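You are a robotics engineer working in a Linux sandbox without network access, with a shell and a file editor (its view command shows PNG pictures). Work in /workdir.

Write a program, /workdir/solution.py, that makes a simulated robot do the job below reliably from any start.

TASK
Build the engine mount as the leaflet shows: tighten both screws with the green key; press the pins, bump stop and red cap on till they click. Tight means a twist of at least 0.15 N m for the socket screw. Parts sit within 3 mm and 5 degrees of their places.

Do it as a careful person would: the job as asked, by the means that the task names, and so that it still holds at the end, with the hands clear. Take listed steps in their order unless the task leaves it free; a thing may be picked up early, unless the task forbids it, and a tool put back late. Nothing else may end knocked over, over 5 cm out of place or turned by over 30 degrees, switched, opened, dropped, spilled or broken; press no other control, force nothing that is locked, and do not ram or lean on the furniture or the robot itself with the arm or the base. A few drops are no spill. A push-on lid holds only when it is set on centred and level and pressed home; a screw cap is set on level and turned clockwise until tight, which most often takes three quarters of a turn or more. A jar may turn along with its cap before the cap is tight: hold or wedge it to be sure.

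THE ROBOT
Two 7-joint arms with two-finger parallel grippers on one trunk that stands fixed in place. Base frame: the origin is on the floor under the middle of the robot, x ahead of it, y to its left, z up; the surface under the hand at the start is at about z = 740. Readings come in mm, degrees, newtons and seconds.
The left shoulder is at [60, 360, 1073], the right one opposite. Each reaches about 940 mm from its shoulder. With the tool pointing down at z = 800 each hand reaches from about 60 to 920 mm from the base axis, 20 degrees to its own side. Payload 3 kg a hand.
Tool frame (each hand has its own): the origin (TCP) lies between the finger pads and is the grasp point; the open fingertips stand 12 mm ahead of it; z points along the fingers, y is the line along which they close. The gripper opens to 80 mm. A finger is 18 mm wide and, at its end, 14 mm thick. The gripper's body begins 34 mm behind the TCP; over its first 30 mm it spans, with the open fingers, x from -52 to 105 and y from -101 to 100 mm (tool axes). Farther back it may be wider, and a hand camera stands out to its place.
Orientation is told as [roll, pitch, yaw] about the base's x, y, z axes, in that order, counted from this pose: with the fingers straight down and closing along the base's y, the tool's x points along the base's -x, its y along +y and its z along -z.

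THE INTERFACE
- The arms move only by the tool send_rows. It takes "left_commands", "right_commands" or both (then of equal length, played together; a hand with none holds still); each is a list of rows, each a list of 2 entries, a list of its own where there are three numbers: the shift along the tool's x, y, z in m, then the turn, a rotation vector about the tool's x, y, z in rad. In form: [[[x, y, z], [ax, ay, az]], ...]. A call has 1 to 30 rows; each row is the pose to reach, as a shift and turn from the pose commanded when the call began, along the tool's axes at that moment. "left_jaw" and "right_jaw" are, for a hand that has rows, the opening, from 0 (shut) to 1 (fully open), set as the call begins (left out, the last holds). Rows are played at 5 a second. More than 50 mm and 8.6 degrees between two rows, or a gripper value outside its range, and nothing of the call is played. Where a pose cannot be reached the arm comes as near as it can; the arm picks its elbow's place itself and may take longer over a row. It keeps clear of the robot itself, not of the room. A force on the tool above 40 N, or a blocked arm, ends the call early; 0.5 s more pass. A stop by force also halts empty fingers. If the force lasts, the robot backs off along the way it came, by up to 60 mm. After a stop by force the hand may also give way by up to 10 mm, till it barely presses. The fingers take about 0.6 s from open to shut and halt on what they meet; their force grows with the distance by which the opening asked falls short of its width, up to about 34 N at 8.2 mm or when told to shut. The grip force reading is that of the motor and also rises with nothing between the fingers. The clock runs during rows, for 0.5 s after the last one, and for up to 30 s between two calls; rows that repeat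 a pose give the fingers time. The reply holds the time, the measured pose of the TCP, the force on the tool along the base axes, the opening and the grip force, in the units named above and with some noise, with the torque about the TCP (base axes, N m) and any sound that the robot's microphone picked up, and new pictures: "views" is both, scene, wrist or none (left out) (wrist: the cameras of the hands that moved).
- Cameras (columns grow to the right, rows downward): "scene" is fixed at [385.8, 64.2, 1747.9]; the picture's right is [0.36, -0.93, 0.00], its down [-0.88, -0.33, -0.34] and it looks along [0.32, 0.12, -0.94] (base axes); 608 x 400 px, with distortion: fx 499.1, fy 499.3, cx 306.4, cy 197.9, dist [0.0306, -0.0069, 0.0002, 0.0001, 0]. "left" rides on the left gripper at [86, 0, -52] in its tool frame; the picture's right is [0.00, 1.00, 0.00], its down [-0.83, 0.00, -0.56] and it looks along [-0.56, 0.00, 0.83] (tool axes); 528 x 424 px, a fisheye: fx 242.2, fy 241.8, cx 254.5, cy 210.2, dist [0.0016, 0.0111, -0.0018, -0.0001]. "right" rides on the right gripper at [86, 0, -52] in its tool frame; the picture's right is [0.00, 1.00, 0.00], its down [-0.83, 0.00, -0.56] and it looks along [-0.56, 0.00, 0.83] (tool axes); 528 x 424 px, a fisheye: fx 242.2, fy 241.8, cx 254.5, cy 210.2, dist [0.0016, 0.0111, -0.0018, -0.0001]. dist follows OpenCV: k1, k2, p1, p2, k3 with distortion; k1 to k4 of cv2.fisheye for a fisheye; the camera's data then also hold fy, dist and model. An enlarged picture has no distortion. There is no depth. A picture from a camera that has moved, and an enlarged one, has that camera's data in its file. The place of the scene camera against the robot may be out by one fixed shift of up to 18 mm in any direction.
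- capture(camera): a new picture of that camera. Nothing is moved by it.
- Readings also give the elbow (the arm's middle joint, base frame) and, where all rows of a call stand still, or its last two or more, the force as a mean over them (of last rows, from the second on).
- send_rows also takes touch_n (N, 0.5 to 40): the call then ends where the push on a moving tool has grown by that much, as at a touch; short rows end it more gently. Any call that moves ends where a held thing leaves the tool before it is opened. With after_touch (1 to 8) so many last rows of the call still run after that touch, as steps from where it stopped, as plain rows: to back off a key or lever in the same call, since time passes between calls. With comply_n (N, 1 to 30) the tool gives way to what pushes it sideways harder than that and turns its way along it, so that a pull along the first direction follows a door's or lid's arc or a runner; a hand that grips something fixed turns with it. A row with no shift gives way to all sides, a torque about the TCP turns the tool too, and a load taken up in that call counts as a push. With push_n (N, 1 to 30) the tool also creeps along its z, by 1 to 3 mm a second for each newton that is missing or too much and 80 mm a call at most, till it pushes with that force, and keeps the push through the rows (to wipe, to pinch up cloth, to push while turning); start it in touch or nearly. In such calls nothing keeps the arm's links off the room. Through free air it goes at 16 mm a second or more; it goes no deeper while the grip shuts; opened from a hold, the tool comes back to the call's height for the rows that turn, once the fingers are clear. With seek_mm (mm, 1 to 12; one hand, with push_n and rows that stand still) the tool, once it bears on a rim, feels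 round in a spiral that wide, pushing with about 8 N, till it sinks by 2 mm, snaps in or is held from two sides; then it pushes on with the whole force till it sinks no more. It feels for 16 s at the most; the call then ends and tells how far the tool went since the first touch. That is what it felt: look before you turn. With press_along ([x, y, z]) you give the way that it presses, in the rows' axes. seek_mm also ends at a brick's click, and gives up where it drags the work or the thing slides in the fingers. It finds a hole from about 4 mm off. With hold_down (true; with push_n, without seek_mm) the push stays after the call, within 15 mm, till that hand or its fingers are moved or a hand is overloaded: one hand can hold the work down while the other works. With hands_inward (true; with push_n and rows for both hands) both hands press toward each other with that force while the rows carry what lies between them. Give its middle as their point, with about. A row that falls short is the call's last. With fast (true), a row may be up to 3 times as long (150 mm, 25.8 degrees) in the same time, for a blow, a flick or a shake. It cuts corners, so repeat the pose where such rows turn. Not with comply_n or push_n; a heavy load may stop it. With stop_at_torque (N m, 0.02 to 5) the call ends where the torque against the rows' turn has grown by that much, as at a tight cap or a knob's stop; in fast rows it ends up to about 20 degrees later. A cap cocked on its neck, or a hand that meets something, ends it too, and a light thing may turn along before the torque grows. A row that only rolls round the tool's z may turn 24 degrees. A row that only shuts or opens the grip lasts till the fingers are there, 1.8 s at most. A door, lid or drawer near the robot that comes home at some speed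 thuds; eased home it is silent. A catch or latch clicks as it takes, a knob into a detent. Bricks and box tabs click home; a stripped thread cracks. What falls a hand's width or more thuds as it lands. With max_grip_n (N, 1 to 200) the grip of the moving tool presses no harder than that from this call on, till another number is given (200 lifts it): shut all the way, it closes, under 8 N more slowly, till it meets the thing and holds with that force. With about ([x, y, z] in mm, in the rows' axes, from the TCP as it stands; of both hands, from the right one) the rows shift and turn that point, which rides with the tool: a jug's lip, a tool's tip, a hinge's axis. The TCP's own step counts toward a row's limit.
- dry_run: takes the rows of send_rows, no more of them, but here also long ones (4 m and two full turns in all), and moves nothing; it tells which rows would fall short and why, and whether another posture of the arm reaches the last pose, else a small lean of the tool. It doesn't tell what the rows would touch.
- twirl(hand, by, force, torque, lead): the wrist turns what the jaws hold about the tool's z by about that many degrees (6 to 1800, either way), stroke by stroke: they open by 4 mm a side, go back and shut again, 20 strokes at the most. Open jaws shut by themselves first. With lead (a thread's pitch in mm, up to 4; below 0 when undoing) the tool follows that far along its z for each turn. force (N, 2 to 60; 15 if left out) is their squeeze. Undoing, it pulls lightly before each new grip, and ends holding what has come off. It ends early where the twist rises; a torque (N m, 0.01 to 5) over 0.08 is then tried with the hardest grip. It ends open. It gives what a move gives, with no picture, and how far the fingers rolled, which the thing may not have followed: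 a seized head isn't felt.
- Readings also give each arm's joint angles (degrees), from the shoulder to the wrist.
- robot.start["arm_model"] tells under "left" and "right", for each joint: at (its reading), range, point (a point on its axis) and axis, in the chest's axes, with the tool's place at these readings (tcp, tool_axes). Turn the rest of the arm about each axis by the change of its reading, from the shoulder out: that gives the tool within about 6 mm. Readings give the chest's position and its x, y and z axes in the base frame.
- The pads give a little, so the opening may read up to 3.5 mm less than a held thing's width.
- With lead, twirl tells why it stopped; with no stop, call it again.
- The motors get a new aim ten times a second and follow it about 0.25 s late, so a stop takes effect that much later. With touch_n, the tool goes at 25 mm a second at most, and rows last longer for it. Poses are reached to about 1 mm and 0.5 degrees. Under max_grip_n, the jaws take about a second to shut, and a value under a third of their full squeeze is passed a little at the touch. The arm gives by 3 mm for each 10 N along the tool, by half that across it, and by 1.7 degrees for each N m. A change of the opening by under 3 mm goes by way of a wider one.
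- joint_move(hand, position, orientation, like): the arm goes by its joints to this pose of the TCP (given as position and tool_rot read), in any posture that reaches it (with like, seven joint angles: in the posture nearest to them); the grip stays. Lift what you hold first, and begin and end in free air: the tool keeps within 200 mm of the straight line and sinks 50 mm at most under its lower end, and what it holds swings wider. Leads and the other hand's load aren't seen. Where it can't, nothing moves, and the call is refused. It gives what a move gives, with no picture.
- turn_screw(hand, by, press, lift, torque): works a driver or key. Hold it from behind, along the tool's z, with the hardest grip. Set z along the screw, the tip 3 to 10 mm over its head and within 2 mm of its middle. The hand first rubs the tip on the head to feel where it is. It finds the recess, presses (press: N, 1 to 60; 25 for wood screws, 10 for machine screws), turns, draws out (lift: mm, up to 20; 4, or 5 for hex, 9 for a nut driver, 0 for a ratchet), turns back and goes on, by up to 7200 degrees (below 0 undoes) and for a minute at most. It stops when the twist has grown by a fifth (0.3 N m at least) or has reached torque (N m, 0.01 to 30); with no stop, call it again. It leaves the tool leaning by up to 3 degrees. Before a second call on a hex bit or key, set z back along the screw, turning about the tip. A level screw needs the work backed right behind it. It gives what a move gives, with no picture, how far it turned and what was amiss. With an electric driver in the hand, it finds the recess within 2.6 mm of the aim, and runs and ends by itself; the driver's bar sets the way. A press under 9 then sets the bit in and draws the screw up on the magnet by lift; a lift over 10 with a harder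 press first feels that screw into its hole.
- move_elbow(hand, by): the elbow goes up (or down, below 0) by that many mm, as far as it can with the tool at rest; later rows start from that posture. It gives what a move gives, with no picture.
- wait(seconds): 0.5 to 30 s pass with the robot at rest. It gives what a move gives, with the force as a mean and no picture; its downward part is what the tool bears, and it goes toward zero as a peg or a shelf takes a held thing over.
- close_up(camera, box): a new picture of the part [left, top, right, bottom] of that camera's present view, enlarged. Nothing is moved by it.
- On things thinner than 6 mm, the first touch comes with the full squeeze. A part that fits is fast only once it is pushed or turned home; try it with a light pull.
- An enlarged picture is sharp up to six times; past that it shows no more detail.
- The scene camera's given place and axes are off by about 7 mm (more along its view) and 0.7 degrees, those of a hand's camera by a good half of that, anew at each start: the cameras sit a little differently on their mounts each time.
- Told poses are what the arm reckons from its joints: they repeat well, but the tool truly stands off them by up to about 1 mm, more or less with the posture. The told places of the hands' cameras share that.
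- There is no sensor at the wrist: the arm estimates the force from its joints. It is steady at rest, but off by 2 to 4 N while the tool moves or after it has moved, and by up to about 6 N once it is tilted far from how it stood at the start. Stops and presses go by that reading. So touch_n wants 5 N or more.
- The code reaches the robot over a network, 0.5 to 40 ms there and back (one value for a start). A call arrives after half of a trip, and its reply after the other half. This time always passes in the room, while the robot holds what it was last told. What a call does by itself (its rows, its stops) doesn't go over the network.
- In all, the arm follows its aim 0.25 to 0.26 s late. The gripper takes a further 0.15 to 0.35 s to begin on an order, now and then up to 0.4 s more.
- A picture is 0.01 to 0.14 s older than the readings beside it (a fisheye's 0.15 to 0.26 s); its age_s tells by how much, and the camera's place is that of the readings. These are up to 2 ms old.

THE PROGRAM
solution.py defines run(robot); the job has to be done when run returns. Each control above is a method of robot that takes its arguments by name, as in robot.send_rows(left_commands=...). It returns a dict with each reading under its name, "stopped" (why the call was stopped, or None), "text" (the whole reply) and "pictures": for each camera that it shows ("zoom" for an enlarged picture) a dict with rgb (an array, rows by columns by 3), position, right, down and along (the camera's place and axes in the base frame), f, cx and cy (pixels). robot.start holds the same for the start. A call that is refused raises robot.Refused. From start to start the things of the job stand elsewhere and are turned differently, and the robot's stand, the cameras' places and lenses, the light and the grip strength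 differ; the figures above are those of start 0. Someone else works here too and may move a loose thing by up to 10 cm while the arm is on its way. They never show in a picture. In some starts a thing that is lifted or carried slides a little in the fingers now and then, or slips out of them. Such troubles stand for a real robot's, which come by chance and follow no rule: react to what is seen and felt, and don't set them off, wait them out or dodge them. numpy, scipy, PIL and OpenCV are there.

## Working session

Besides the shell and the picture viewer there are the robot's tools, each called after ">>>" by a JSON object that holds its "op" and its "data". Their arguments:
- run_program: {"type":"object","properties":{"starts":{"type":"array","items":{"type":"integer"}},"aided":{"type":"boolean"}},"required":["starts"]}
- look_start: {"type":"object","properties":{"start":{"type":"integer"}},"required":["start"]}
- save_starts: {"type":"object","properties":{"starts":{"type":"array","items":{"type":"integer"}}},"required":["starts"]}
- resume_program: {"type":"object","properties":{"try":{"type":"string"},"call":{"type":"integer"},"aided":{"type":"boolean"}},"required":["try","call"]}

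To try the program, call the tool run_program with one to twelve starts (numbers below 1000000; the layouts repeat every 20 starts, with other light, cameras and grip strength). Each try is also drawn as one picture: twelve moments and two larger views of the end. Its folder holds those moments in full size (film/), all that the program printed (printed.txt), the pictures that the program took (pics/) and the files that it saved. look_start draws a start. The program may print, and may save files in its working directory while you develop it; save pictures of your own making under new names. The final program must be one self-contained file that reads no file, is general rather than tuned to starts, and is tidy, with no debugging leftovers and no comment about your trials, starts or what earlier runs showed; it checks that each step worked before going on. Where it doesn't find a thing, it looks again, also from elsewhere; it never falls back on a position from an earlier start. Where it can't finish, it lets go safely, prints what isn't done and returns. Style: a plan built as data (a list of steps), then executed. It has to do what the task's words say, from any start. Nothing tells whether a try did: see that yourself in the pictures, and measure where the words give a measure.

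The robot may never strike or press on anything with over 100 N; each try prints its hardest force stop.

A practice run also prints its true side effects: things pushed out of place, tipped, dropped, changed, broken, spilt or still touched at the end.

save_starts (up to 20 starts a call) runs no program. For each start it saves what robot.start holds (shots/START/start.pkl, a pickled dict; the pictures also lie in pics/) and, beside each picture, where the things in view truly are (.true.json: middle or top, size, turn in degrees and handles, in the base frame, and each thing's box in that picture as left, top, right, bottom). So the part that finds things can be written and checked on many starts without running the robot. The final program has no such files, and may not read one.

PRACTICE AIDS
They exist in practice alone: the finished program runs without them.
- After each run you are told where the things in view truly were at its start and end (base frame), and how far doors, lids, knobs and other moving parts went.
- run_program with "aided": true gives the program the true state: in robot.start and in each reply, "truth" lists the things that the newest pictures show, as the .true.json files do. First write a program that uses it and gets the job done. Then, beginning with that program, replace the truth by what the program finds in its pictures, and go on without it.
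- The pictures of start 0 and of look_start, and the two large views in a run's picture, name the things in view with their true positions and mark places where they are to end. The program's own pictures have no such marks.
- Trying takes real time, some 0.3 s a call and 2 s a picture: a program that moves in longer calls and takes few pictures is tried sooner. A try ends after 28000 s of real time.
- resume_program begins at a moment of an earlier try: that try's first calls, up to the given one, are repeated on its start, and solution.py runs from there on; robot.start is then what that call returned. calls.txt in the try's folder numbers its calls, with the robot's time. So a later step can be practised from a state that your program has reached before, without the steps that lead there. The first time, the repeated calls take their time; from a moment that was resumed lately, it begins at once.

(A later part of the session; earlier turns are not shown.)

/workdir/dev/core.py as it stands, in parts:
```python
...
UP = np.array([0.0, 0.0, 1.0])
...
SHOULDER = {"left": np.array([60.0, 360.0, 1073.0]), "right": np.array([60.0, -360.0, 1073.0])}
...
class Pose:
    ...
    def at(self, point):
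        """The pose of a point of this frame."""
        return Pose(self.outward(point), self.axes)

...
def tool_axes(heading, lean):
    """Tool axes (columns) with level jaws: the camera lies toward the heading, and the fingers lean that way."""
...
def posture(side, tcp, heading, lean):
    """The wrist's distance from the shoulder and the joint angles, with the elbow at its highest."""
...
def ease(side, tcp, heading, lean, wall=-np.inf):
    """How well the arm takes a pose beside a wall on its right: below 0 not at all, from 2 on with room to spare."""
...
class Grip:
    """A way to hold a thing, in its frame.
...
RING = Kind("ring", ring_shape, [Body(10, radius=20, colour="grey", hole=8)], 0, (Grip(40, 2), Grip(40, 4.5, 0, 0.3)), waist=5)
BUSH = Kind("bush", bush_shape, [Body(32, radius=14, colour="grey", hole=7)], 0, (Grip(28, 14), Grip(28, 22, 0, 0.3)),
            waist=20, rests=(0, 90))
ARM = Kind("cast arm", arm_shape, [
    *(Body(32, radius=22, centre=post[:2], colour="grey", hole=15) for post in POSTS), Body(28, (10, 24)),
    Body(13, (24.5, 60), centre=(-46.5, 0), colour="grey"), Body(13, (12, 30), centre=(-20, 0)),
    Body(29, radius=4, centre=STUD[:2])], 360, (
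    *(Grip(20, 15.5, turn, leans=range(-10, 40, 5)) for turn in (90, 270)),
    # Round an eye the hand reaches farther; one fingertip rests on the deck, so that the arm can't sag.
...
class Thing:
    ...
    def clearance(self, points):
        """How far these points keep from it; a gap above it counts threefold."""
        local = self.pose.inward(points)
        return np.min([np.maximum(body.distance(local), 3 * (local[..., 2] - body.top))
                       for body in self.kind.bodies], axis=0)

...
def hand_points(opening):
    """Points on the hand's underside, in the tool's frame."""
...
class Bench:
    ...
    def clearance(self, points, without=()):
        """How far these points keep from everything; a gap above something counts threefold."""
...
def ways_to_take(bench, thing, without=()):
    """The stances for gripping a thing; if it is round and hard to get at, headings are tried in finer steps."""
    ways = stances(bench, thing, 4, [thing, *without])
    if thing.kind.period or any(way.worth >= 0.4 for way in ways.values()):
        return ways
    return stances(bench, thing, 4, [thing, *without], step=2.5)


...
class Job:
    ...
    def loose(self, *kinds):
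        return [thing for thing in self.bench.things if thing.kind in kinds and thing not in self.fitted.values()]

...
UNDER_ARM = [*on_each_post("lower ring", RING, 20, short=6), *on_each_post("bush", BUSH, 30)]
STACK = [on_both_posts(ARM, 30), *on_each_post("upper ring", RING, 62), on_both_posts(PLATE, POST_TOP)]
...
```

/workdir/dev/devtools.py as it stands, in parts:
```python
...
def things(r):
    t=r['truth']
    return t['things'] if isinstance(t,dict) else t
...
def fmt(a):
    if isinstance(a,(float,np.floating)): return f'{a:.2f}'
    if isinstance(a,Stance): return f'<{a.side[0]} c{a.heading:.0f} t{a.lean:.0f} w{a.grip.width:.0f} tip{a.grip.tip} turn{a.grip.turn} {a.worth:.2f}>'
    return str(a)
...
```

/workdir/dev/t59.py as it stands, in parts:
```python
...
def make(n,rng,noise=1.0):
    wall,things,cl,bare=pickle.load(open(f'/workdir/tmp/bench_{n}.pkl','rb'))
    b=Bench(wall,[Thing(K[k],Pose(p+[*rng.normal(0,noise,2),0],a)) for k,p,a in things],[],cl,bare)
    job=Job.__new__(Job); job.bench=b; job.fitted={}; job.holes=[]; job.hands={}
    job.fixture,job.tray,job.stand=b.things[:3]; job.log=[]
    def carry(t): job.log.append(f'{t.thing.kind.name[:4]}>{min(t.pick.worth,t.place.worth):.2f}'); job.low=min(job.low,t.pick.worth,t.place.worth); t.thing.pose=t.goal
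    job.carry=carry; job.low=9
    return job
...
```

>>> {"op": "run_program", "data": {"starts": [121,141,113,114,116,117,118,119,123,124,125,127]}}

```text
start 121: the program ran to its end; ended at 1457 s after 762 calls; force stops 0; side effects: none; picture: runs/045_start121/film.png
truly, at the start (base frame, mm): rubber ring middle [762.0, 39.0, 745.0], turned 105.0 degrees; rubber ring middle [743.0, 121.0, 745.0], turned 176.0 degrees; rubber ring middle [658.0, 0.0, 745.0], turned -46.0 degrees; rubber ring middle [587.0, 9.0, 745.0], turned -18.0 degrees; mount bush middle [746.0, -99.0, 756.0], turned 143.0 degrees; mount bush middle [906.0, -114.0, 756.0], turned -81.0 degrees; cast mount arm middle [659.0, -130.0, 756.0], turned -90.0 degrees; ribbed top plate middle [615.0, -341.0, 748.0], turned -79.0 degrees; socket screw middle [714.0, -341.0, 754.0], turned -90.0 degrees; socket screw middle [714.0, -385.0, 754.0], turned -90.0 degrees; locating pin middle [714.0, -429.0, 761.0], turned -90.0 degrees; locating pin middle [762.0, -385.0, 761.0], turned -90.0 degrees; orange bump stop middle [762.0, -341.0, 761.0], turned -90.0 degrees; red thread cap middle [751.0, -480.0, 750.0], turned -52.0 degrees; green plug middle [770.0, 283.0, 763.0], turned 90.0 degrees
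truly, at the end (base frame, mm): rubber ring middle [819.0, -115.0, 765.0], turned 94.0 degrees; rubber ring middle [819.0, -115.0, 807.0], turned 106.0 degrees; rubber ring middle [818.0, -205.0, 765.0], turned 163.0 degrees; rubber ring middle [818.0, -205.0, 807.0], turned 161.0 degrees; mount bush middle [819.0, -115.0, 786.0], turned 144.0 degrees; mount bush middle [818.0, -205.0, 786.0], turned -150.0 degrees; cast mount arm middle [794.0, -159.0, 786.0], turned -91.0 degrees; ribbed top plate middle [818.0, -160.0, 821.0], turned -90.0 degrees; socket screw middle [818.0, -115.0, 815.0], turned -64.0 degrees; socket screw middle [818.0, -205.0, 815.0], turned -61.0 degrees; locating pin middle [764.0, -207.0, 787.0], turned 11.0 degrees; locating pin middle [766.0, -111.0, 787.0], turned 19.0 degrees; orange bump stop middle [766.0, -143.0, 788.0], turned 31.0 degrees; red thread cap middle [765.0, -177.0, 793.0], turned 88.0 degrees; red plug middle [770.0, 447.0, 763.0], turned 90.0 degrees; red plug middle [770.0, 393.0, 763.0], turned 90.0 degrees
the engine mount is built

start 141: the program ran to its end; ended at 1693 s after 908 calls; force stops 0; side effects: none; picture: runs/045_start141/film.png
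truly, at the start (base frame, mm): rubber ring middle [762.0, 39.0, 745.0], turned 105.0 degrees; rubber ring middle [743.0, 121.0, 745.0], turned 176.0 degrees; rubber ring middle [658.0, 0.0, 745.0], turned -46.0 degrees; rubber ring middle [587.0, 9.0, 745.0], turned -18.0 degrees; mount bush middle [746.0, -99.0, 756.0], turned 143.0 degrees; mount bush middle [906.0, -114.0, 756.0], turned -81.0 degrees; cast mount arm middle [659.0, -130.0, 756.0], turned -90.0 degrees; ribbed top plate middle [615.0, -341.0, 748.0], turned -79.0 degrees; socket screw middle [714.0, -341.0, 754.0], turned -90.0 degrees; socket screw middle [714.0, -385.0, 754.0], turned -90.0 degrees; locating pin middle [714.0, -429.0, 761.0], turned -90.0 degrees; locating pin middle [762.0, -385.0, 761.0], turned -90.0 degrees; orange bump stop middle [762.0, -341.0, 761.0], turned -90.0 degrees; red thread cap middle [751.0, -480.0, 750.0], turned -52.0 degrees; green t-handle key middle [858.0, -380.0, 792.0], turned -90.0 degrees
truly, at the end (base frame, mm): rubber ring middle [819.0, -115.0, 765.0], turned 73.0 degrees; rubber ring middle [819.0, -115.0, 807.0], turned 104.0 degrees; rubber ring middle [818.0, -205.0, 765.0], turned 126.0 degrees; rubber ring middle [818.0, -205.0, 807.0], turned 161.0 degrees; mount bush middle [818.0, -115.0, 786.0], turned -36.0 degrees; mount bush middle [818.0, -205.0, 786.0], turned -29.0 degrees; cast mount arm middle [794.0, -160.0, 786.0], turned -91.0 degrees; ribbed top plate middle [818.0, -161.0, 821.0], turned -90.0 degrees; socket screw middle [818.0, -115.0, 815.0], turned 101.0 degrees; socket screw middle [818.0, -205.0, 815.0], turned -35.0 degrees; locating pin middle [765.0, -207.0, 787.0], turned 40.0 degrees; locating pin middle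 [766.0, -111.0, 787.0], turned 19.0 degrees; orange bump stop middle [766.0, -144.0, 788.0], turned 59.0 degrees; red thread cap middle [765.0, -177.0, 793.0], turned 88.0 degrees; red plug middle [770.0, 447.0, 763.0], turned 90.0 degrees; red plug middle [770.0, 393.0, 763.0], turned 90.0 degrees
fit the screw 1: the screw slipped out of the fingers
the engine mount is built

start 113: the program ran to its end; ended at 1506 s after 793 calls; force stops 0; side effects: none; picture: runs/045_start113/film.png
truly, at the start (base frame, mm): rubber ring middle [597.0, 101.0, 745.0], turned -140.0 degrees; rubber ring middle [651.0, 263.0, 745.0], turned -10.0 degrees; rubber ring middle [892.0, 94.0, 745.0], turned -12.0 degrees; rubber ring middle [770.0, 80.0, 745.0], turned 170.0 degrees; mount bush middle [707.0, 188.0, 756.0], turned -105.0 degrees; mount bush middle [812.0, 245.0, 756.0], turned -117.0 degrees; cast mount arm middle [637.0, -87.0, 756.0], turned -139.0 degrees; ribbed top plate middle [611.0, -384.0, 748.0], turned -60.0 degrees; socket screw middle [714.0, -291.0, 754.0], turned -90.0 degrees; socket screw middle [714.0, -335.0, 754.0], turned -90.0 degrees; locating pin middle [714.0, -379.0, 761.0], turned -90.0 degrees; locating pin middle [762.0, -335.0, 761.0], turned -90.0 degrees; orange bump stop middle [762.0, -291.0, 761.0], turned -90.0 degrees; red thread cap middle [722.0, 54.0, 750.0], turned -90.0 degrees; green t-handle key middle [858.0, -330.0, 792.0], turned -90.0 degrees; green plug middle [770.0, 333.0, 763.0], turned 90.0 degrees
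truly, at the end (base frame, mm): rubber ring middle [818.0, -155.0, 765.0], turned 59.0 degrees; rubber ring middle [818.0, -155.0, 807.0], turned 110.0 degrees; rubber ring middle [819.0, -65.0, 807.0], turned -2.0 degrees; rubber ring middle [819.0, -65.0, 765.0], turned 128.0 degrees; mount bush middle [818.0, -65.0, 786.0], turned -177.0 degrees; mount bush middle [818.0, -155.0, 786.0], turned 42.0 degrees; cast mount arm middle [794.0, -109.0, 786.0], turned -90.0 degrees; ribbed top plate middle [818.0, -109.0, 821.0], turned 90.0 degrees; socket screw middle [818.0, -65.0, 815.0], turned -11.0 degrees; socket screw middle [818.0, -155.0, 815.0], turned -46.0 degrees; locating pin middle [765.0, -157.0, 787.0], turned 31.0 degrees; locating pin middle [766.0, -61.0, 787.0], turned 20.0 degrees; orange bump stop middle [765.0, -93.0, 788.0], turned 30.0 degrees; red thread cap middle [765.0, -127.0, 793.0], turned -119.0 degrees; red plug middle [770.0, 443.0, 763.0], turned 90.0 degrees; red plug middle [770.0, 497.0, 763.0], turned 90.0 degrees
the engine mount is built

start 114: the program ran to its end; ended at 1927 s after 1082 calls; force stops 0; side effects: none; picture: runs/045_start114/film.png
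truly, at the start (base frame, mm): rubber ring middle [735.0, 195.0, 745.0], turned -62.0 degrees; rubber ring middle [913.0, 201.0, 745.0], turned 57.0 degrees; rubber ring middle [733.0, 123.0, 745.0], turned 6.0 degrees; rubber ring middle [825.0, 153.0, 745.0], turned 177.0 degrees; mount bush middle [732.0, 5.0, 756.0], turned 83.0 degrees; mount bush middle [673.0, 55.0, 756.0], turned 10.0 degrees; cast mount arm middle [705.0, -97.0, 756.0], turned 162.0 degrees; ribbed top plate middle [721.0, -453.0, 748.0], turned -145.0 degrees; socket screw middle [764.0, -241.0, 754.0], turned -90.0 degrees; socket screw middle [764.0, -285.0, 754.0], turned -90.0 degrees; locating pin middle [764.0, -329.0, 761.0], turned -90.0 degrees; locating pin middle [812.0, -285.0, 761.0], turned -90.0 degrees; orange bump stop middle [812.0, -241.0, 761.0], turned -90.0 degrees; red thread cap middle [718.0, -224.0, 750.0], turned 162.0 degrees; green plug middle [820.0, 383.0, 763.0], turned 90.0 degrees
truly, at the end (base frame, mm): rubber ring middle [868.0, -105.0, 765.0], turned -44.0 degrees; rubber ring middle [868.0, -105.0, 807.0], turned -13.0 degrees; rubber ring middle [869.0, -15.0, 765.0], turned -65.0 degrees; rubber ring middle [869.0, -15.0, 807.0], turned 117.0 degrees; mount bush middle [869.0, -15.0, 786.0], turned -7.0 degrees; mount bush middle [868.0, -105.0, 786.0], turned -91.0 degrees; cast mount arm middle [844.0, -59.0, 786.0], turned -91.0 degrees; ribbed top plate middle [868.0, -60.0, 821.0], turned 90.0 degrees; socket screw middle [868.0, -15.0, 815.0], turned -63.0 degrees; socket screw middle [868.0, -105.0, 815.0], turned 73.0 degrees; locating pin middle [815.0, -107.0, 787.0], turned 56.0 degrees; locating pin middle [816.0, -11.0, 787.0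], turned -28.0 degrees; orange bump stop middle [816.0, -43.0, 788.0], turned -91.0 degrees; red thread cap middle [815.0, -77.0, 793.0], turned 93.0 degrees; green plug middle [820.0, 437.0, 763.0], turned 90.0 degrees; red plug middle [820.0, 493.0, 763.0], turned 90.0 degrees
tighten screw 2: the key has slid in the fingers
the engine mount is built

start 116: the program ran to its end; ended at 1789 s after 966 calls; force stops 0; side effects: none; picture: runs/045_start116/film.png
truly, at the start (base frame, mm): rubber ring middle [723.0, 207.0, 745.0], turned 143.0 degrees; rubber ring middle [915.0, 171.0, 745.0], turned -43.0 degrees; rubber ring middle [754.0, 56.0, 745.0], turned -119.0 degrees; rubber ring middle [622.0, 85.0, 745.0], turned 145.0 degrees; mount bush middle [742.0, -94.0, 756.0], turned -21.0 degrees; mount bush middle [692.0, 133.0, 756.0], turned -29.0 degrees; cast mount arm middle [630.0, -116.0, 756.0], turned -10.0 degrees; ribbed top plate middle [619.0, -371.0, 748.0], turned -153.0 degrees; socket screw middle [714.0, -291.0, 754.0], turned -90.0 degrees; socket screw middle [714.0, -335.0, 754.0], turned -90.0 degrees; locating pin middle [714.0, -379.0, 761.0], turned -90.0 degrees; locating pin middle [762.0, -335.0, 761.0], turned -90.0 degrees; orange bump stop middle [762.0, -291.0, 761.0], turned -90.0 degrees; red thread cap middle [634.0, 15.0, 750.0], turned -167.0 degrees; green plug middle [770.0, 333.0, 763.0], turned 90.0 degrees; green plug middle [770.0, 387.0, 763.0], turned 90.0 degrees
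truly, at the end (base frame, mm): rubber ring middle [818.0, -155.0, 807.0], turned -74.0 degrees; rubber ring middle [818.0, -65.0, 807.0], turned -34.0 degrees; rubber ring middle [818.0, -65.0, 765.0], turned -119.0 degrees; rubber ring middle [818.0, -155.0, 765.0], turned -15.0 degrees; mount bush middle [818.0, -65.0, 786.0], turned 14.0 degrees; mount bush middle [818.0, -155.0, 786.0], turned -39.0 degrees; cast mount arm middle [794.0, -109.0, 786.0], turned -90.0 degrees; ribbed top plate middle [817.0, -110.0, 821.0], turned 90.0 degrees; socket screw middle [818.0, -65.0, 815.0], turned -43.0 degrees; socket screw middle [818.0, -155.0, 815.0], turned -69.0 degrees; locating pin middle [765.0, -157.0, 787.0], turned 156.0 degrees; locating pin middle [765.0, -61.0, 787.0], turned 29.0 degrees; orange bump stop middle [765.0, -93.0, 788.0], turned 30.0 degrees; red thread cap middle [765.0, -127.0, 793.0], turned 12.0 degrees; red plug middle [770.0, 443.0, 763.0], turned 90.0 degrees; red plug middle [770.0, 497.0, 763.0], turned 90.0 degrees
fit the upper ring 2: the ring is no longer where it was
press on the pin 2: the pin slipped out of the fingers
the engine mount is built

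start 117: the program ran to its end; ended at 1569 s after 813 calls; force stops 0; side effects: none; picture: runs/045_start117/film.png
truly, at the start (base frame, mm): rubber ring middle [926.0, 260.0, 745.0], turned -67.0 degrees; rubber ring middle [625.0, 220.0, 745.0], turned 12.0 degrees; rubber ring middle [828.0, 158.0, 745.0], turned 86.0 degrees; rubber ring middle [807.0, 66.0, 745.0], turned -136.0 degrees; mount bush middle [611.0, 120.0, 756.0], turned 178.0 degrees; mount bush middle [729.0, 45.0, 756.0], turned 11.0 degrees; cast mount arm middle [659.0, -80.0, 756.0], turned -90.0 degrees; ribbed top plate middle [615.0, -236.0, 748.0], turned -64.0 degrees; socket screw middle [714.0, -291.0, 754.0], turned -90.0 degrees; socket screw middle [714.0, -335.0, 754.0], turned -90.0 degrees; locating pin middle [714.0, -379.0, 761.0], turned -90.0 degrees; locating pin middle [762.0, -335.0, 761.0], turned -90.0 degrees; orange bump stop middle [762.0, -291.0, 761.0], turned -90.0 degrees; red thread cap middle [840.0, -491.0, 750.0], turned 59.0 degrees; green plug middle [770.0, 333.0, 763.0], turned 90.0 degrees; green plug middle [770.0, 387.0, 763.0], turned 90.0 degrees
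truly, at the end (base frame, mm): rubber ring middle [819.0, -65.0, 807.0], turned -67.0 degrees; rubber ring middle [818.0, -155.0, 807.0], turned 102.0 degrees; rubber ring middle [818.0, -155.0, 765.0], turned -116.0 degrees; rubber ring middle [819.0, -65.0, 765.0], turned -76.0 degrees; mount bush middle [818.0, -155.0, 786.0], turned 36.0 degrees; mount bush middle [819.0, -65.0, 786.0], turned 50.0 degrees; cast mount arm middle [794.0, -110.0, 786.0], turned -90.0 degrees; ribbed top plate middle [818.0, -109.0, 821.0], turned 90.0 degrees; socket screw middle [818.0, -65.0, 815.0], turned 44.0 degrees; socket screw middle [818.0, -155.0, 815.0], turned 25.0 degrees; locating pin middle [765.0, -158.0, 787.0], turned 89.0 degrees; locating pin middle [766.0, -62.0, 787.0], turned 20.0 degrees; orange bump stop middle [766.0, -93.0, 789.0], turned -79.0 degrees; red thread cap middle [765.0, -128.0, 793.0], turned 70.0 degrees; red plug middle [770.0, 443.0, 763.0], turned 90.0 degrees; red plug middle [770.0, 497.0, 763.0], turned 90.0 degrees
the engine mount is built

start 118: the program ran to its end; ended at 1592 s after 883 calls; force stops 0; side effects: none; picture: runs/045_start118/film.png
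truly, at the start (base frame, mm): rubber ring middle [680.0, 338.0, 745.0], turned 61.0 degrees; rubber ring middle [782.0, 169.0, 745.0], turned -154.0 degrees; rubber ring middle [784.0, 261.0, 745.0], turned 111.0 degrees; rubber ring middle [629.0, 232.0, 745.0], turned -32.0 degrees; mount bush middle [814.0, 390.0, 756.0], turned 118.0 degrees; mount bush middle [879.0, 324.0, 756.0], turned 110.0 degrees; cast mount arm middle [659.0, 57.0, 756.0], turned -87.0 degrees; ribbed top plate middle [832.0, -393.0, 748.0], turned -168.0 degrees; socket screw middle [714.0, -191.0, 754.0], turned -90.0 degrees; socket screw middle [714.0, -235.0, 754.0], turned -90.0 degrees; locating pin middle [714.0, -279.0, 761.0], turned -90.0 degrees; locating pin middle [762.0, -235.0, 761.0], turned -90.0 degrees; orange bump stop middle [762.0, -191.0, 761.0], turned -90.0 degrees; red thread cap middle [706.0, -58.0, 750.0], turned 11.0 degrees; green t-handle key middle [858.0, -230.0, 792.0], turned -90.0 degrees; green plug middle [770.0, 433.0, 763.0], turned 90.0 degrees
truly, at the end (base frame, mm): rubber ring middle [818.0, -54.0, 807.0], turned -29.0 degrees; rubber ring middle [819.0, 35.0, 765.0], turned 145.0 degrees; rubber ring middle [818.0, -55.0, 765.0], turned 50.0 degrees; rubber ring middle [819.0, 36.0, 807.0], turned -121.0 degrees; mount bush middle [818.0, -55.0, 786.0], turned -2.0 degrees; mount bush middle [819.0, 35.0, 786.0], turned 79.0 degrees; cast mount arm middle [794.0, -9.0, 786.0], turned -91.0 degrees; ribbed top plate middle [818.0, -9.0, 821.0], turned -91.0 degrees; socket screw middle [818.0, 35.0, 815.0], turned 136.0 degrees; socket screw middle [818.0, -55.0, 815.0], turned 42.0 degrees; locating pin middle [765.0, -57.0, 787.0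], turned 89.0 degrees; locating pin middle [766.0, 39.0, 787.0], turned -58.0 degrees; orange bump stop middle [765.0, 7.0, 788.0], turned 80.0 degrees; red thread cap middle [765.0, -27.0, 793.0], turned -28.0 degrees; green plug middle [770.0, 433.0, 763.0], turned 90.0 degrees; green plug middle [770.0, 487.0, 763.0], turned 90.0 degrees
the engine mount is built

start 119: the program ran to its end; ended at 2129 s after 1232 calls; force stops 0; side effects: none; picture: runs/045_start119/film.png
truly, at the start (base frame, mm): rubber ring middle [833.0, 259.0, 745.0], turned -168.0 degrees; rubber ring middle [610.0, 201.0, 745.0], turned 8.0 degrees; rubber ring middle [695.0, 354.0, 745.0], turned -144.0 degrees; rubber ring middle [741.0, 285.0, 745.0], turned -87.0 degrees; mount bush middle [876.0, 432.0, 756.0], turned 177.0 degrees; mount bush middle [704.0, 214.0, 756.0], turned 51.0 degrees; cast mount arm middle [673.0, 70.0, 756.0], turned -3.0 degrees; ribbed top plate middle [589.0, -225.0, 748.0], turned 95.0 degrees; socket screw middle [714.0, -141.0, 754.0], turned -90.0 degrees; socket screw middle [714.0, -185.0, 754.0], turned -90.0 degrees; locating pin middle [714.0, -229.0, 761.0], turned -90.0 degrees; locating pin middle [762.0, -185.0, 761.0], turned -90.0 degrees; orange bump stop middle [762.0, -141.0, 761.0], turned -90.0 degrees; red thread cap middle [671.0, -65.0, 750.0], turned -27.0 degrees; green plug middle [770.0, 483.0, 763.0], turned 90.0 degrees; green t-handle key middle [858.0, -180.0, 792.0], turned -90.0 degrees
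truly, at the end (base frame, mm): rubber ring middle [818.0, 85.0, 765.0], turned 125.0 degrees; rubber ring middle [818.0, -5.0, 765.0], turned -63.0 degrees; rubber ring middle [818.0, -5.0, 807.0], turned 116.0 degrees; rubber ring middle [819.0, 85.0, 807.0], turned -137.0 degrees; mount bush middle [818.0, -6.0, 786.0], turned 125.0 degrees; mount bush middle [818.0, 85.0, 786.0], turned 0.0 degrees; cast mount arm middle [793.0, 39.0, 786.0], turned -90.0 degrees; ribbed top plate middle [819.0, 40.0, 821.0], turned -90.0 degrees; socket screw middle [818.0, 85.0, 815.0], turned -144.0 degrees; socket screw middle [818.0, -5.0, 815.0], turned 66.0 degrees; locating pin middle [765.0, -8.0, 787.0], turned 81.0 degrees; locating pin middle [765.0, 88.0, 787.0], turned -8.0 degrees; orange bump stop middle [765.0, 55.0, 788.0], turned 0.0 degrees; red thread cap middle [765.0, 21.0, 793.0], turned 43.0 degrees; green plug middle [770.0, 483.0, 763.0], turned 90.0 degrees; green plug middle [770.0, 537.0, 763.0], turned 90.0 degrees
fit the lower ring 1: the ring is no longer where it was
fit the screw 1: the screw slipped out of the fingers
fit the screw 2: the screw slipped out of the fingers
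fit the screw 2: the screw slipped out of the fingers
the engine mount is built

start 123: the program ran to its end; ended at 780 s after 413 calls; force stops 0; side effects: none; picture: runs/045_start123/film.png
truly, at the start (base frame, mm): rubber ring middle [754.0, 167.0, 745.0], turned -11.0 degrees; rubber ring middle [873.0, 104.0, 745.0], turned -54.0 degrees; rubber ring middle [738.0, 249.0, 745.0], turned 77.0 degrees; rubber ring middle [788.0, 99.0, 745.0], turned -168.0 degrees; mount bush middle [874.0, 255.0, 756.0], turned -154.0 degrees; mount bush middle [713.0, 327.0, 756.0], turned 177.0 degrees; cast mount arm middle [671.0, -63.0, 756.0], turned 151.0 degrees; ribbed top plate middle [630.0, -256.0, 748.0], turned 92.0 degrees; socket screw middle [714.0, -241.0, 754.0], turned -90.0 degrees; socket screw middle [714.0, -285.0, 754.0], turned -90.0 degrees; locating pin middle [714.0, -329.0, 761.0], turned -90.0 degrees; locating pin middle [762.0, -285.0, 761.0], turned -90.0 degrees; orange bump stop middle [762.0, -241.0, 761.0], turned -90.0 degrees; red thread cap middle [651.0, 144.0, 750.0], turned 40.0 degrees; green t-handle key middle [858.0, -280.0, 792.0], turned -90.0 degrees; green plug middle [770.0, 383.0, 763.0], turned 90.0 degrees
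truly, at the end (base frame, mm): rubber ring middle [817.0, -105.0, 765.0], turned 19.0 degrees; rubber ring middle [924.0, 89.0, 745.0], turned -52.0 degrees; rubber ring middle [817.0, -14.0, 807.0], turned -13.0 degrees; rubber ring middle [818.0, -14.0, 765.0], turned 112.0 degrees; mount bush middle [818.0, -14.0, 786.0], turned 166.0 degrees; mount bush middle [817.0, -104.0, 786.0], turned 66.0 degrees; cast mount arm middle [793.0, -59.0, 786.0], turned -90.0 degrees; ribbed top plate middle [630.0, -256.0, 748.0], turned 92.0 degrees; socket screw middle [714.0, -241.0, 754.0], turned -90.0 degrees; socket screw middle [714.0, -285.0, 754.0], turned -90.0 degrees; locating pin middle [714.0, -329.0, 761.0], turned -90.0 degrees; locating pin middle [762.0, -285.0, 761.0], turned -90.0 degrees; orange bump stop middle [762.0, -241.0, 761.0], turned -90.0 degrees; red thread cap middle [651.0, 144.0, 750.0], turned 40.0 degrees; green plug middle [770.0, 437.0, 763.0], turned 90.0 degrees; red plug middle [770.0, 493.0, 763.0], turned 90.0 degrees
fit the upper ring 1: the ring is no longer where it was
fit the upper ring 2: the hands find no way to bring a ring to its seat
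fit the upper ring 2: the hands find no way to bring a ring to its seat
fit the upper ring 2: the hands find no way to bring a ring to its seat
fit the upper ring 2: the hands find no way to bring a ring to its seat
fit the upper ring 2: the hands find no way to bring a ring to its seat
fit the upper ring 2: the hands find no way to bring a ring to its seat
not done: fit the upper ring 2; fit the plate; fit the screw 1; fit the screw 2; tighten screw 1; tighten screw 2; put the key back; press on the pin 1; press on the pin 2; press on the bump stop; press on the cap; leave the key in its stand

start 124: the program ran to its end; ended at 841 s after 460 calls; force stops 0; side effects: none; picture: runs/045_start124/film.png
truly, at the start (base frame, mm): rubber ring middle [599.0, 98.0, 745.0], turned -104.0 degrees; rubber ring middle [740.0, 38.0, 745.0], turned -41.0 degrees; rubber ring middle [714.0, 116.0, 745.0], turned 124.0 degrees; rubber ring middle [862.0, -19.0, 745.0], turned -73.0 degrees; mount bush middle [863.0, 43.0, 756.0], turned -100.0 degrees; mount bush middle [646.0, 170.0, 756.0], turned -119.0 degrees; cast mount arm middle [620.0, -95.0, 756.0], turned 97.0 degrees; ribbed top plate middle [624.0, -410.0, 748.0], turned -82.0 degrees; socket screw middle [714.0, -341.0, 754.0], turned -90.0 degrees; socket screw middle [714.0, -385.0, 754.0], turned -90.0 degrees; locating pin middle [714.0, -429.0, 761.0], turned -90.0 degrees; locating pin middle [762.0, -385.0, 761.0], turned -90.0 degrees; orange bump stop middle [762.0, -341.0, 761.0], turned -90.0 degrees; red thread cap middle [736.0, -26.0, 750.0], turned -39.0 degrees; green t-handle key middle [858.0, -380.0, 792.0], turned -90.0 degrees; green plug middle [770.0, 283.0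, 763.0], turned 90.0 degrees
truly, at the end (base frame, mm): rubber ring middle [818.0, -114.0, 807.0], turned 96.0 degrees; rubber ring middle [818.0, -115.0, 765.0], turned -34.0 degrees; rubber ring middle [818.0, -204.0, 765.0], turned 84.0 degrees; rubber ring middle [859.0, -24.0, 745.0], turned -73.0 degrees; mount bush middle [818.0, -204.0, 786.0], turned -121.0 degrees; mount bush middle [818.0, -114.0, 786.0], turned -148.0 degrees; cast mount arm middle [793.0, -159.0, 786.0], turned -90.0 degrees; ribbed top plate middle [624.0, -410.0, 748.0], turned -82.0 degrees; socket screw middle [714.0, -341.0, 754.0], turned -90.0 degrees; socket screw middle [714.0, -385.0, 754.0], turned -90.0 degrees; locating pin middle [714.0, -429.0, 761.0], turned -90.0 degrees; locating pin middle [762.0, -385.0, 761.0], turned -90.0 degrees; orange bump stop middle [762.0, -341.0, 761.0], turned -90.0 degrees; red thread cap middle [736.0, -26.0, 750.0], turned -39.0 degrees; red plug middle [770.0, 447.0, 763.0], turned 90.0 degrees; red plug middle [770.0, 393.0, 763.0], turned 90.0 degrees
fit the bush 2: the bush slipped out of the fingers
make room for the cast arm: the ring slipped out of the fingers
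fit the upper ring 2: the hands find no way to bring a ring to its seat
fit the upper ring 2: the hands find no way to bring a ring to its seat
fit the upper ring 2: the hands find no way to bring a ring to its seat
fit the upper ring 2: the hands find no way to bring a ring to its seat
fit the upper ring 2: the hands find no way to bring a ring to its seat
fit the upper ring 2: the hands find no way to bring a ring to its seat
not done: fit the upper ring 2; fit the plate; fit the screw 1; fit the screw 2; tighten screw 1; tighten screw 2; put the key back; press on the pin 1; press on the pin 2; press on the bump stop; press on the cap; leave the key in its stand

start 125: the program ran to its end; ended at 1638 s after 856 calls; force stops 0; side effects: none; picture: runs/045_start125/film.png
truly, at the start (base frame, mm): rubber ring middle [720.0, 195.0, 745.0], turned 171.0 degrees; rubber ring middle [645.0, 180.0, 745.0], turned 96.0 degrees; rubber ring middle [731.0, 82.0, 745.0], turned 154.0 degrees; rubber ring middle [810.0, 145.0, 745.0], turned 119.0 degrees; mount bush middle [809.0, 72.0, 756.0], turned 157.0 degrees; mount bush middle [665.0, 123.0, 756.0], turned 174.0 degrees; cast mount arm middle [666.0, -85.0, 756.0], turned 57.0 degrees; ribbed top plate middle [616.0, -266.0, 748.0], turned 129.0 degrees; socket screw middle [714.0, -291.0, 754.0], turned -90.0 degrees; socket screw middle [714.0, -335.0, 754.0], turned -90.0 degrees; locating pin middle [714.0, -379.0, 761.0], turned -90.0 degrees; locating pin middle [762.0, -335.0, 761.0], turned -90.0 degrees; orange bump stop middle [762.0, -291.0, 761.0], turned -90.0 degrees; red thread cap middle [900.0, -328.0, 750.0], turned -91.0 degrees; green plug middle [770.0, 333.0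, 763.0], turned 90.0 degrees; green plug middle [770.0, 387.0, 763.0], turned 90.0 degrees
truly, at the end (base frame, mm): rubber ring middle [819.0, -154.0, 765.0], turned -129.0 degrees; rubber ring middle [819.0, -154.0, 807.0], turned 45.0 degrees; rubber ring middle [819.0, -64.0, 765.0], turned 154.0 degrees; rubber ring middle [819.0, -64.0, 807.0], turned 67.0 degrees; mount bush middle [819.0, -64.0, 786.0], turned 166.0 degrees; mount bush middle [819.0, -154.0, 786.0], turned -6.0 degrees; cast mount arm middle [794.0, -109.0, 786.0], turned -90.0 degrees; ribbed top plate middle [818.0, -110.0, 821.0], turned -90.0 degrees; socket screw middle [819.0, -64.0, 815.0], turned 0.0 degrees; socket screw middle [819.0, -154.0, 815.0], turned -27.0 degrees; locating pin middle [766.0, -157.0, 787.0], turned 41.0 degrees; locating pin middle [766.0, -61.0, 787.0], turned -79.0 degrees; orange bump stop middle [766.0, -93.0, 789.0], turned 40.0 degrees; red thread cap middle [766.0, -127.0, 793.0], turned -10.0 degrees; red plug middle [770.0, 443.0, 763.0], turned 90.0 degrees; red plug middle [770.0, 497.0, 763.0], turned 90.0 degrees
fit the bush 1: the bush is no longer where it was
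the engine mount is built

start 127: the program ran to its end; ended at 2867 s after 1502 calls; force stops 0; side effects: none; picture: runs/045_start127/film.png
truly, at the start (base frame, mm): rubber ring middle [775.0, 131.0, 745.0], turned 156.0 degrees; rubber ring middle [742.0, 203.0, 745.0], turned 57.0 degrees; rubber ring middle [638.0, 107.0, 745.0], turned 68.0 degrees; rubber ring middle [891.0, 71.0, 745.0], turned 51.0 degrees; mount bush middle [859.0, 187.0, 756.0], turned 7.0 degrees; mount bush middle [726.0, 68.0, 756.0], turned -66.0 degrees; cast mount arm middle [670.0, -65.0, 756.0], turned -96.0 degrees; ribbed top plate middle [622.0, -278.0, 748.0], turned -127.0 degrees; socket screw middle [714.0, -291.0, 754.0], turned -90.0 degrees; socket screw middle [714.0, -335.0, 754.0], turned -90.0 degrees; locating pin middle [714.0, -379.0, 761.0], turned -90.0 degrees; locating pin middle [762.0, -335.0, 761.0], turned -90.0 degrees; orange bump stop middle [762.0, -291.0, 761.0], turned -90.0 degrees; red thread cap middle [753.0, -46.0, 750.0], turned -63.0 degrees; green t-handle key middle [858.0, -330.0, 792.0], turned -90.0 degrees; green plug middle [770.0, 333.0, 763.0], turned 90.0 degrees
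truly, at the end (base frame, mm): rubber ring middle [819.0, -65.0, 765.0], turned -124.0 degrees; rubber ring middle [818.0, -155.0, 807.0], turned -162.0 degrees; rubber ring middle [818.0, -155.0, 765.0], turned -89.0 degrees; rubber ring middle [819.0, -65.0, 807.0], turned 71.0 degrees; mount bush middle [818.0, -155.0, 786.0], turned -61.0 degrees; mount bush middle [819.0, -65.0, 786.0], turned -36.0 degrees; cast mount arm middle [794.0, -109.0, 786.0], turned -91.0 degrees; ribbed top plate middle [818.0, -110.0, 821.0], turned 90.0 degrees; socket screw middle [818.0, -65.0, 815.0], turned -144.0 degrees; socket screw middle [818.0, -155.0, 815.0], turned -78.0 degrees; locating pin middle [765.0, -157.0, 787.0], turned -9.0 degrees; locating pin middle [766.0, -61.0, 787.0], turned -66.0 degrees; orange bump stop middle [765.0, -93.0, 788.0], turned 30.0 degrees; red thread cap middle [765.0, -127.0, 793.0], turned 137.0 degrees; red plug middle [770.0, 443.0, 763.0], turned 90.0 degrees; red plug middle [770.0, 497.0, 763.0], turned 90.0 degrees
fit the bush 2: the bush slipped out of the fingers
fit the screw 1: the screw slipped out of the fingers
fit the screw 1: the screw is no longer where it was
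press on the pin 1: the pin slipped out of the fingers
press on the pin 1: the fingers missed the pin
press on the pin 1: the pin slipped out of the fingers
the engine mount is built
```

```bash
cd /workdir/dev && export OMP_NUM_THREADS=1 OPENBLAS_NUM_THREADS=1; cat > t61.py <<'EOF'
from t59 import *
def table(b,th,tips=(2,4.5),leans=range(20,60,5),play=4):
    H=np.arange(-90,480,2.5)
    for side in SHOULDER:
      for tip in tips:
        g=Grip(40,tip)
        for lean in leans:
            tcp=np.broadcast_to(g.tcp(th.pose,H,lean),(len(H),3)); rise=np.linspace(0,110,3)[:,None,None]*UP
            e=ease(side,tcp+rise,H,lean,b.wall).min(0); ok=e>-2.5
            if not ok.any(): continue
            P=hand_points(40+2*play)@tool_axes(H[ok],lean).transpose(0,2,1)+tcp[ok,None]
            r=b.clearance(P,[th]).min(1); e=e[ok]; h=H[ok]; i=np.argmax(np.minimum((e-.2)/1.6,(r-1.5)/4.5)); j=e.argmax()
            print(f'  {side[0]} tip{tip} lean{lean}: best h{h[i]:.0f} e{e[i]:.2f} r{r[i]:.1f} | max e h{h[j]:.0f} e{e[j]:.2f} r{r[j]:.1f} span {posture(side,tcp[ok][j],h[j],lean)[0]:.0f}')
def built(n,near,to):
    job=make(n,np.random.default_rng(1),0); b=job.bench
    th=min(job.loose(RING),key=lambda t:np.linalg.norm(t.pose.position[:2]-near)); b.things.remove(th)
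    b.things=[t for t in b.things if t.kind not in (RING,BUSH,ARM)]
    th.pose.position[:2]=to; b.things.append(th)
    return job,b,th
def add(job,seats):
    for s in seats: t=Thing(s.kind,job.fixture.pose.at(s.place)); job.bench.things.append(t); job.fitted[s.name]=t
if __name__=='__main__':
    job,b,th=built(3,(873,104),(924,89)); add(job,UNDER_ARM+STACK[:2]); print('123',job.fixture.pose.position); table(b,th)
    job,b,th=built(4,(862,-19),(859,-24)); add(job,UNDER_ARM); print('124 before arm',[fmt(s) for s in ways_to_take(b,th).values()]); table(b,th)
    add(job,STACK[:2]); print('124 after arm'); table(b,th)
EOF
python3 t61.py; tail -5 ../runs/045_start124/calls.txt
```

```text
123 [818.25 -59.22 740.  ]
  l tip2 lean45: best h-18 e-2.30 r6.0 | max e h-18 e-2.30 r6.0 span 732
  l tip2 lean50: best h-18 e-2.15 r6.0 | max e h-18 e-2.15 r6.0 span 731
  l tip2 lean55: best h-42 e-2.50 r-11.4 | max e h-18 e-2.30 r-11.4 span 732
  l tip4.5 lean45: best h-18 e-2.20 r6.3 | max e h-18 e-2.20 r6.3 span 732
  l tip4.5 lean50: best h-18 e-2.05 r6.6 | max e h-18 e-2.05 r6.6 span 730
  l tip4.5 lean55: best h-18 e-2.18 r-3.9 | max e h-18 e-2.18 r-3.9 span 731
124 before arm ['<r c402 t35 w40 tip4.5 turn0 0.20>']
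  l tip2 lean30: best h-45 e-2.43 r-10.2 | max e h-25 e-1.95 r-15.5 span 730
  l tip2 lean35: best h-58 e-2.50 r-7.3 | max e h-25 e-1.13 r-14.9 span 723
  l tip2 lean40: best h-58 e-1.80 r-4.6 | max e h-25 e-0.47 r-14.3 span 718
  l tip2 lean45: best h-60 e-1.50 r-2.9 | max e h-25 e-0.05 r-14.2 span 714
  l tip2 lean50: best h-60 e-1.09 r-2.4 | max e h-22 e-0.17 r-14.7 span 715
  l tip2 lean55: best h-70 e-2.14 r-11.4 | max e h312 e-0.50 r-11.4 span 718
  l tip4.5 lean30: best h-48 e-2.49 r-8.6 | max e h-25 e-1.87 r-13.8 span 729
  l tip4.5 lean35: best h-58 e-2.42 r-4.7 | max e h-25 e-1.05 r-14.3 span 722
  l tip4.5 lean40: best h-58 e-1.72 r-4.6 | max e h-25 e-0.37 r-14.0 span 717
  l tip4.5 lean45: best h-60 e-1.41 r-2.9 | max e h-25 e0.05 r-13.2 span 714
  l tip4.5 lean50: best h-60 e-1.00 r-2.3 | max e h-30 e-0.09 r-12.4 span 715
  l tip4.5 lean55: best h-68 e-1.65 r-3.9 | max e h-2 e-0.45 r-14.4 span 718
  r tip2 lean20: best h385 e-1.93 r-4.2 | max e h382 e-1.92 r-4.6 span 729
  r tip2 lean25: best h398 e-0.88 r-0.6 | max e h382 e-0.62 r-5.0 span 719
  r tip2 lean30: best h400 e0.02 r0.9 | max e h382 e0.44 r-4.5 span 710
  r tip2 lean35: best h398 e0.83 r0.2 | max e h382 e1.24 r-5.3 span 704
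  r tip2 lean40: best h382 e0.56 r-7.1 | max e h368 e1.21 r-10.4 span 704
  r tip2 lean45: best h368 e0.92 r-10.9 | max e h365 e1.13 r-13.4 span 705
  r tip2 lean50: best h328 e-2.19 r-12.0 | max e h45 e0.95 r-29.4 span 706
  r tip2 lean55: best h328 e-2.06 r-11.9 | max e h50 e0.94 r-40.2 span 706
  r tip4.5 lean20: best h382 e-1.86 r-2.7 | max e h382 e-1.86 r-2.7 span 729
  r tip4.5 lean25: best h390 e-0.61 r-0.4 | max e h382 e-0.55 r-1.8 span 718
  r tip4.5 lean30: best h400 e0.09 r0.9 | max e h382 e0.52 r-1.3 span 710
  r tip4.5 lean35: best h402 e0.66 r2.3 | max e h382 e1.33 r-4.0 span 703
  r tip4.5 lean40: best h382 e0.56 r-7.1 | max e h368 e1.28 r-10.4 span 704
  r tip4.5 lean45: best h385 e-0.12 r-8.6 | max e h362 e1.14 r-9.7 span 705
  r tip4.5 lean50: best h370 e0.53 r-11.1 | max e h45 e1.03 r-21.9 span 706
  r tip4.5 lean55: best h328 e-1.97 r-11.7 | max e h50 e1.02 r-39.9 span 706
124 after arm
  l tip2 lean30: best h-45 e-2.43 r-10.2 | max e h-25 e-1.95 r-18.8 span 730
  l tip2 lean35: best h-58 e-2.50 r-7.3 | max e h-25 e-1.13 r-17.4 span 723
  l tip2 lean40: best h-58 e-1.80 r-4.6 | max e h-25 e-0.47 r-14.3 span 718
  l tip2 lean45: best h-60 e-1.50 r-2.9 | max e h-25 e-0.05 r-14.2 span 714
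  l tip2 lean50: best h-60 e-1.09 r-2.4 | max e h-22 e-0.17 r-14.7 span 715
  l tip2 lean55: best h-70 e-2.14 r-11.4 | max e h312 e-0.50 r-11.4 span 718
  l tip4.5 lean30: best h-48 e-2.49 r-8.6 | max e h-25 e-1.87 r-18.4 span 729
  l tip4.5 lean35: best h-58 e-2.42 r-4.7 | max e h-25 e-1.05 r-15.4 span 722
  l tip4.5 lean40: best h-58 e-1.72 r-4.6 | max e h-25 e-0.37 r-14.0 span 717
  l tip4.5 lean45: best h-60 e-1.41 r-2.9 | max e h-25 e0.05 r-13.2 span 714
  l tip4.5 lean50: best h-60 e-1.00 r-2.3 | max e h-30 e-0.09 r-12.4 span 715
  l tip4.5 lean55: best h-68 e-1.65 r-3.9 | max e h-2 e-0.45 r-20.7 span 718
  r tip2 lean20: best h385 e-1.93 r-4.2 | max e h382 e-1.92 r-4.6 span 729
  r tip2 lean25: best h398 e-0.88 r-0.6 | max e h382 e-0.62 r-5.0 span 719
  r tip2 lean30: best h400 e0.02 r0.9 | max e h382 e0.44 r-8.2 span 710
  r tip2 lean35: best h400 e0.71 r-3.8 | max e h382 e1.24 r-11.5 span 704
  r tip2 lean40: best h330 e-2.30 r-13.1 | max e h368 e1.21 r-18.4 span 704
  r tip2 lean45: best h328 e-2.42 r-12.2 | max e h365 e1.13 r-21.4 span 705
  r tip2 lean50: best h328 e-2.19 r-12.0 | max e h45 e0.95 r-29.4 span 706
  r tip2 lean55: best h328 e-2.06 r-11.9 | max e h50 e0.94 r-40.2 span 706
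  r tip4.5 lean20: best h382 e-1.86 r-2.7 | max e h382 e-1.86 r-2.7 span 729
  r tip4.5 lean25: best h390 e-0.61 r-0.4 | max e h382 e-0.55 r-2.4 span 718
  r tip4.5 lean30: best h400 e0.09 r0.9 | max e h382 e0.52 r-7.2 span 710
  r tip4.5 lean35: best h400 e0.79 r-3.8 | max e h382 e1.33 r-11.4 span 703
  r tip4.5 lean40: best h40 e-1.79 r-9.9 | max e h368 e1.28 r-18.4 span 704
  r tip4.5 lean45: best h328 e-2.34 r-12.2 | max e h362 e1.14 r-17.7 span 705
  r tip4.5 lean50: best h328 e-2.10 r-12.0 | max e h45 e1.03 r-21.9 span 706
  r tip4.5 lean55: best h328 e-1.97 r-11.7 | max e h50 e1.02 r-39.9 span 706
456 832.8 s send_rows
457 834.1 s wait
458 834.1 s close_up
459 838.9 s send_rows
460 840.8 s send_rows
```

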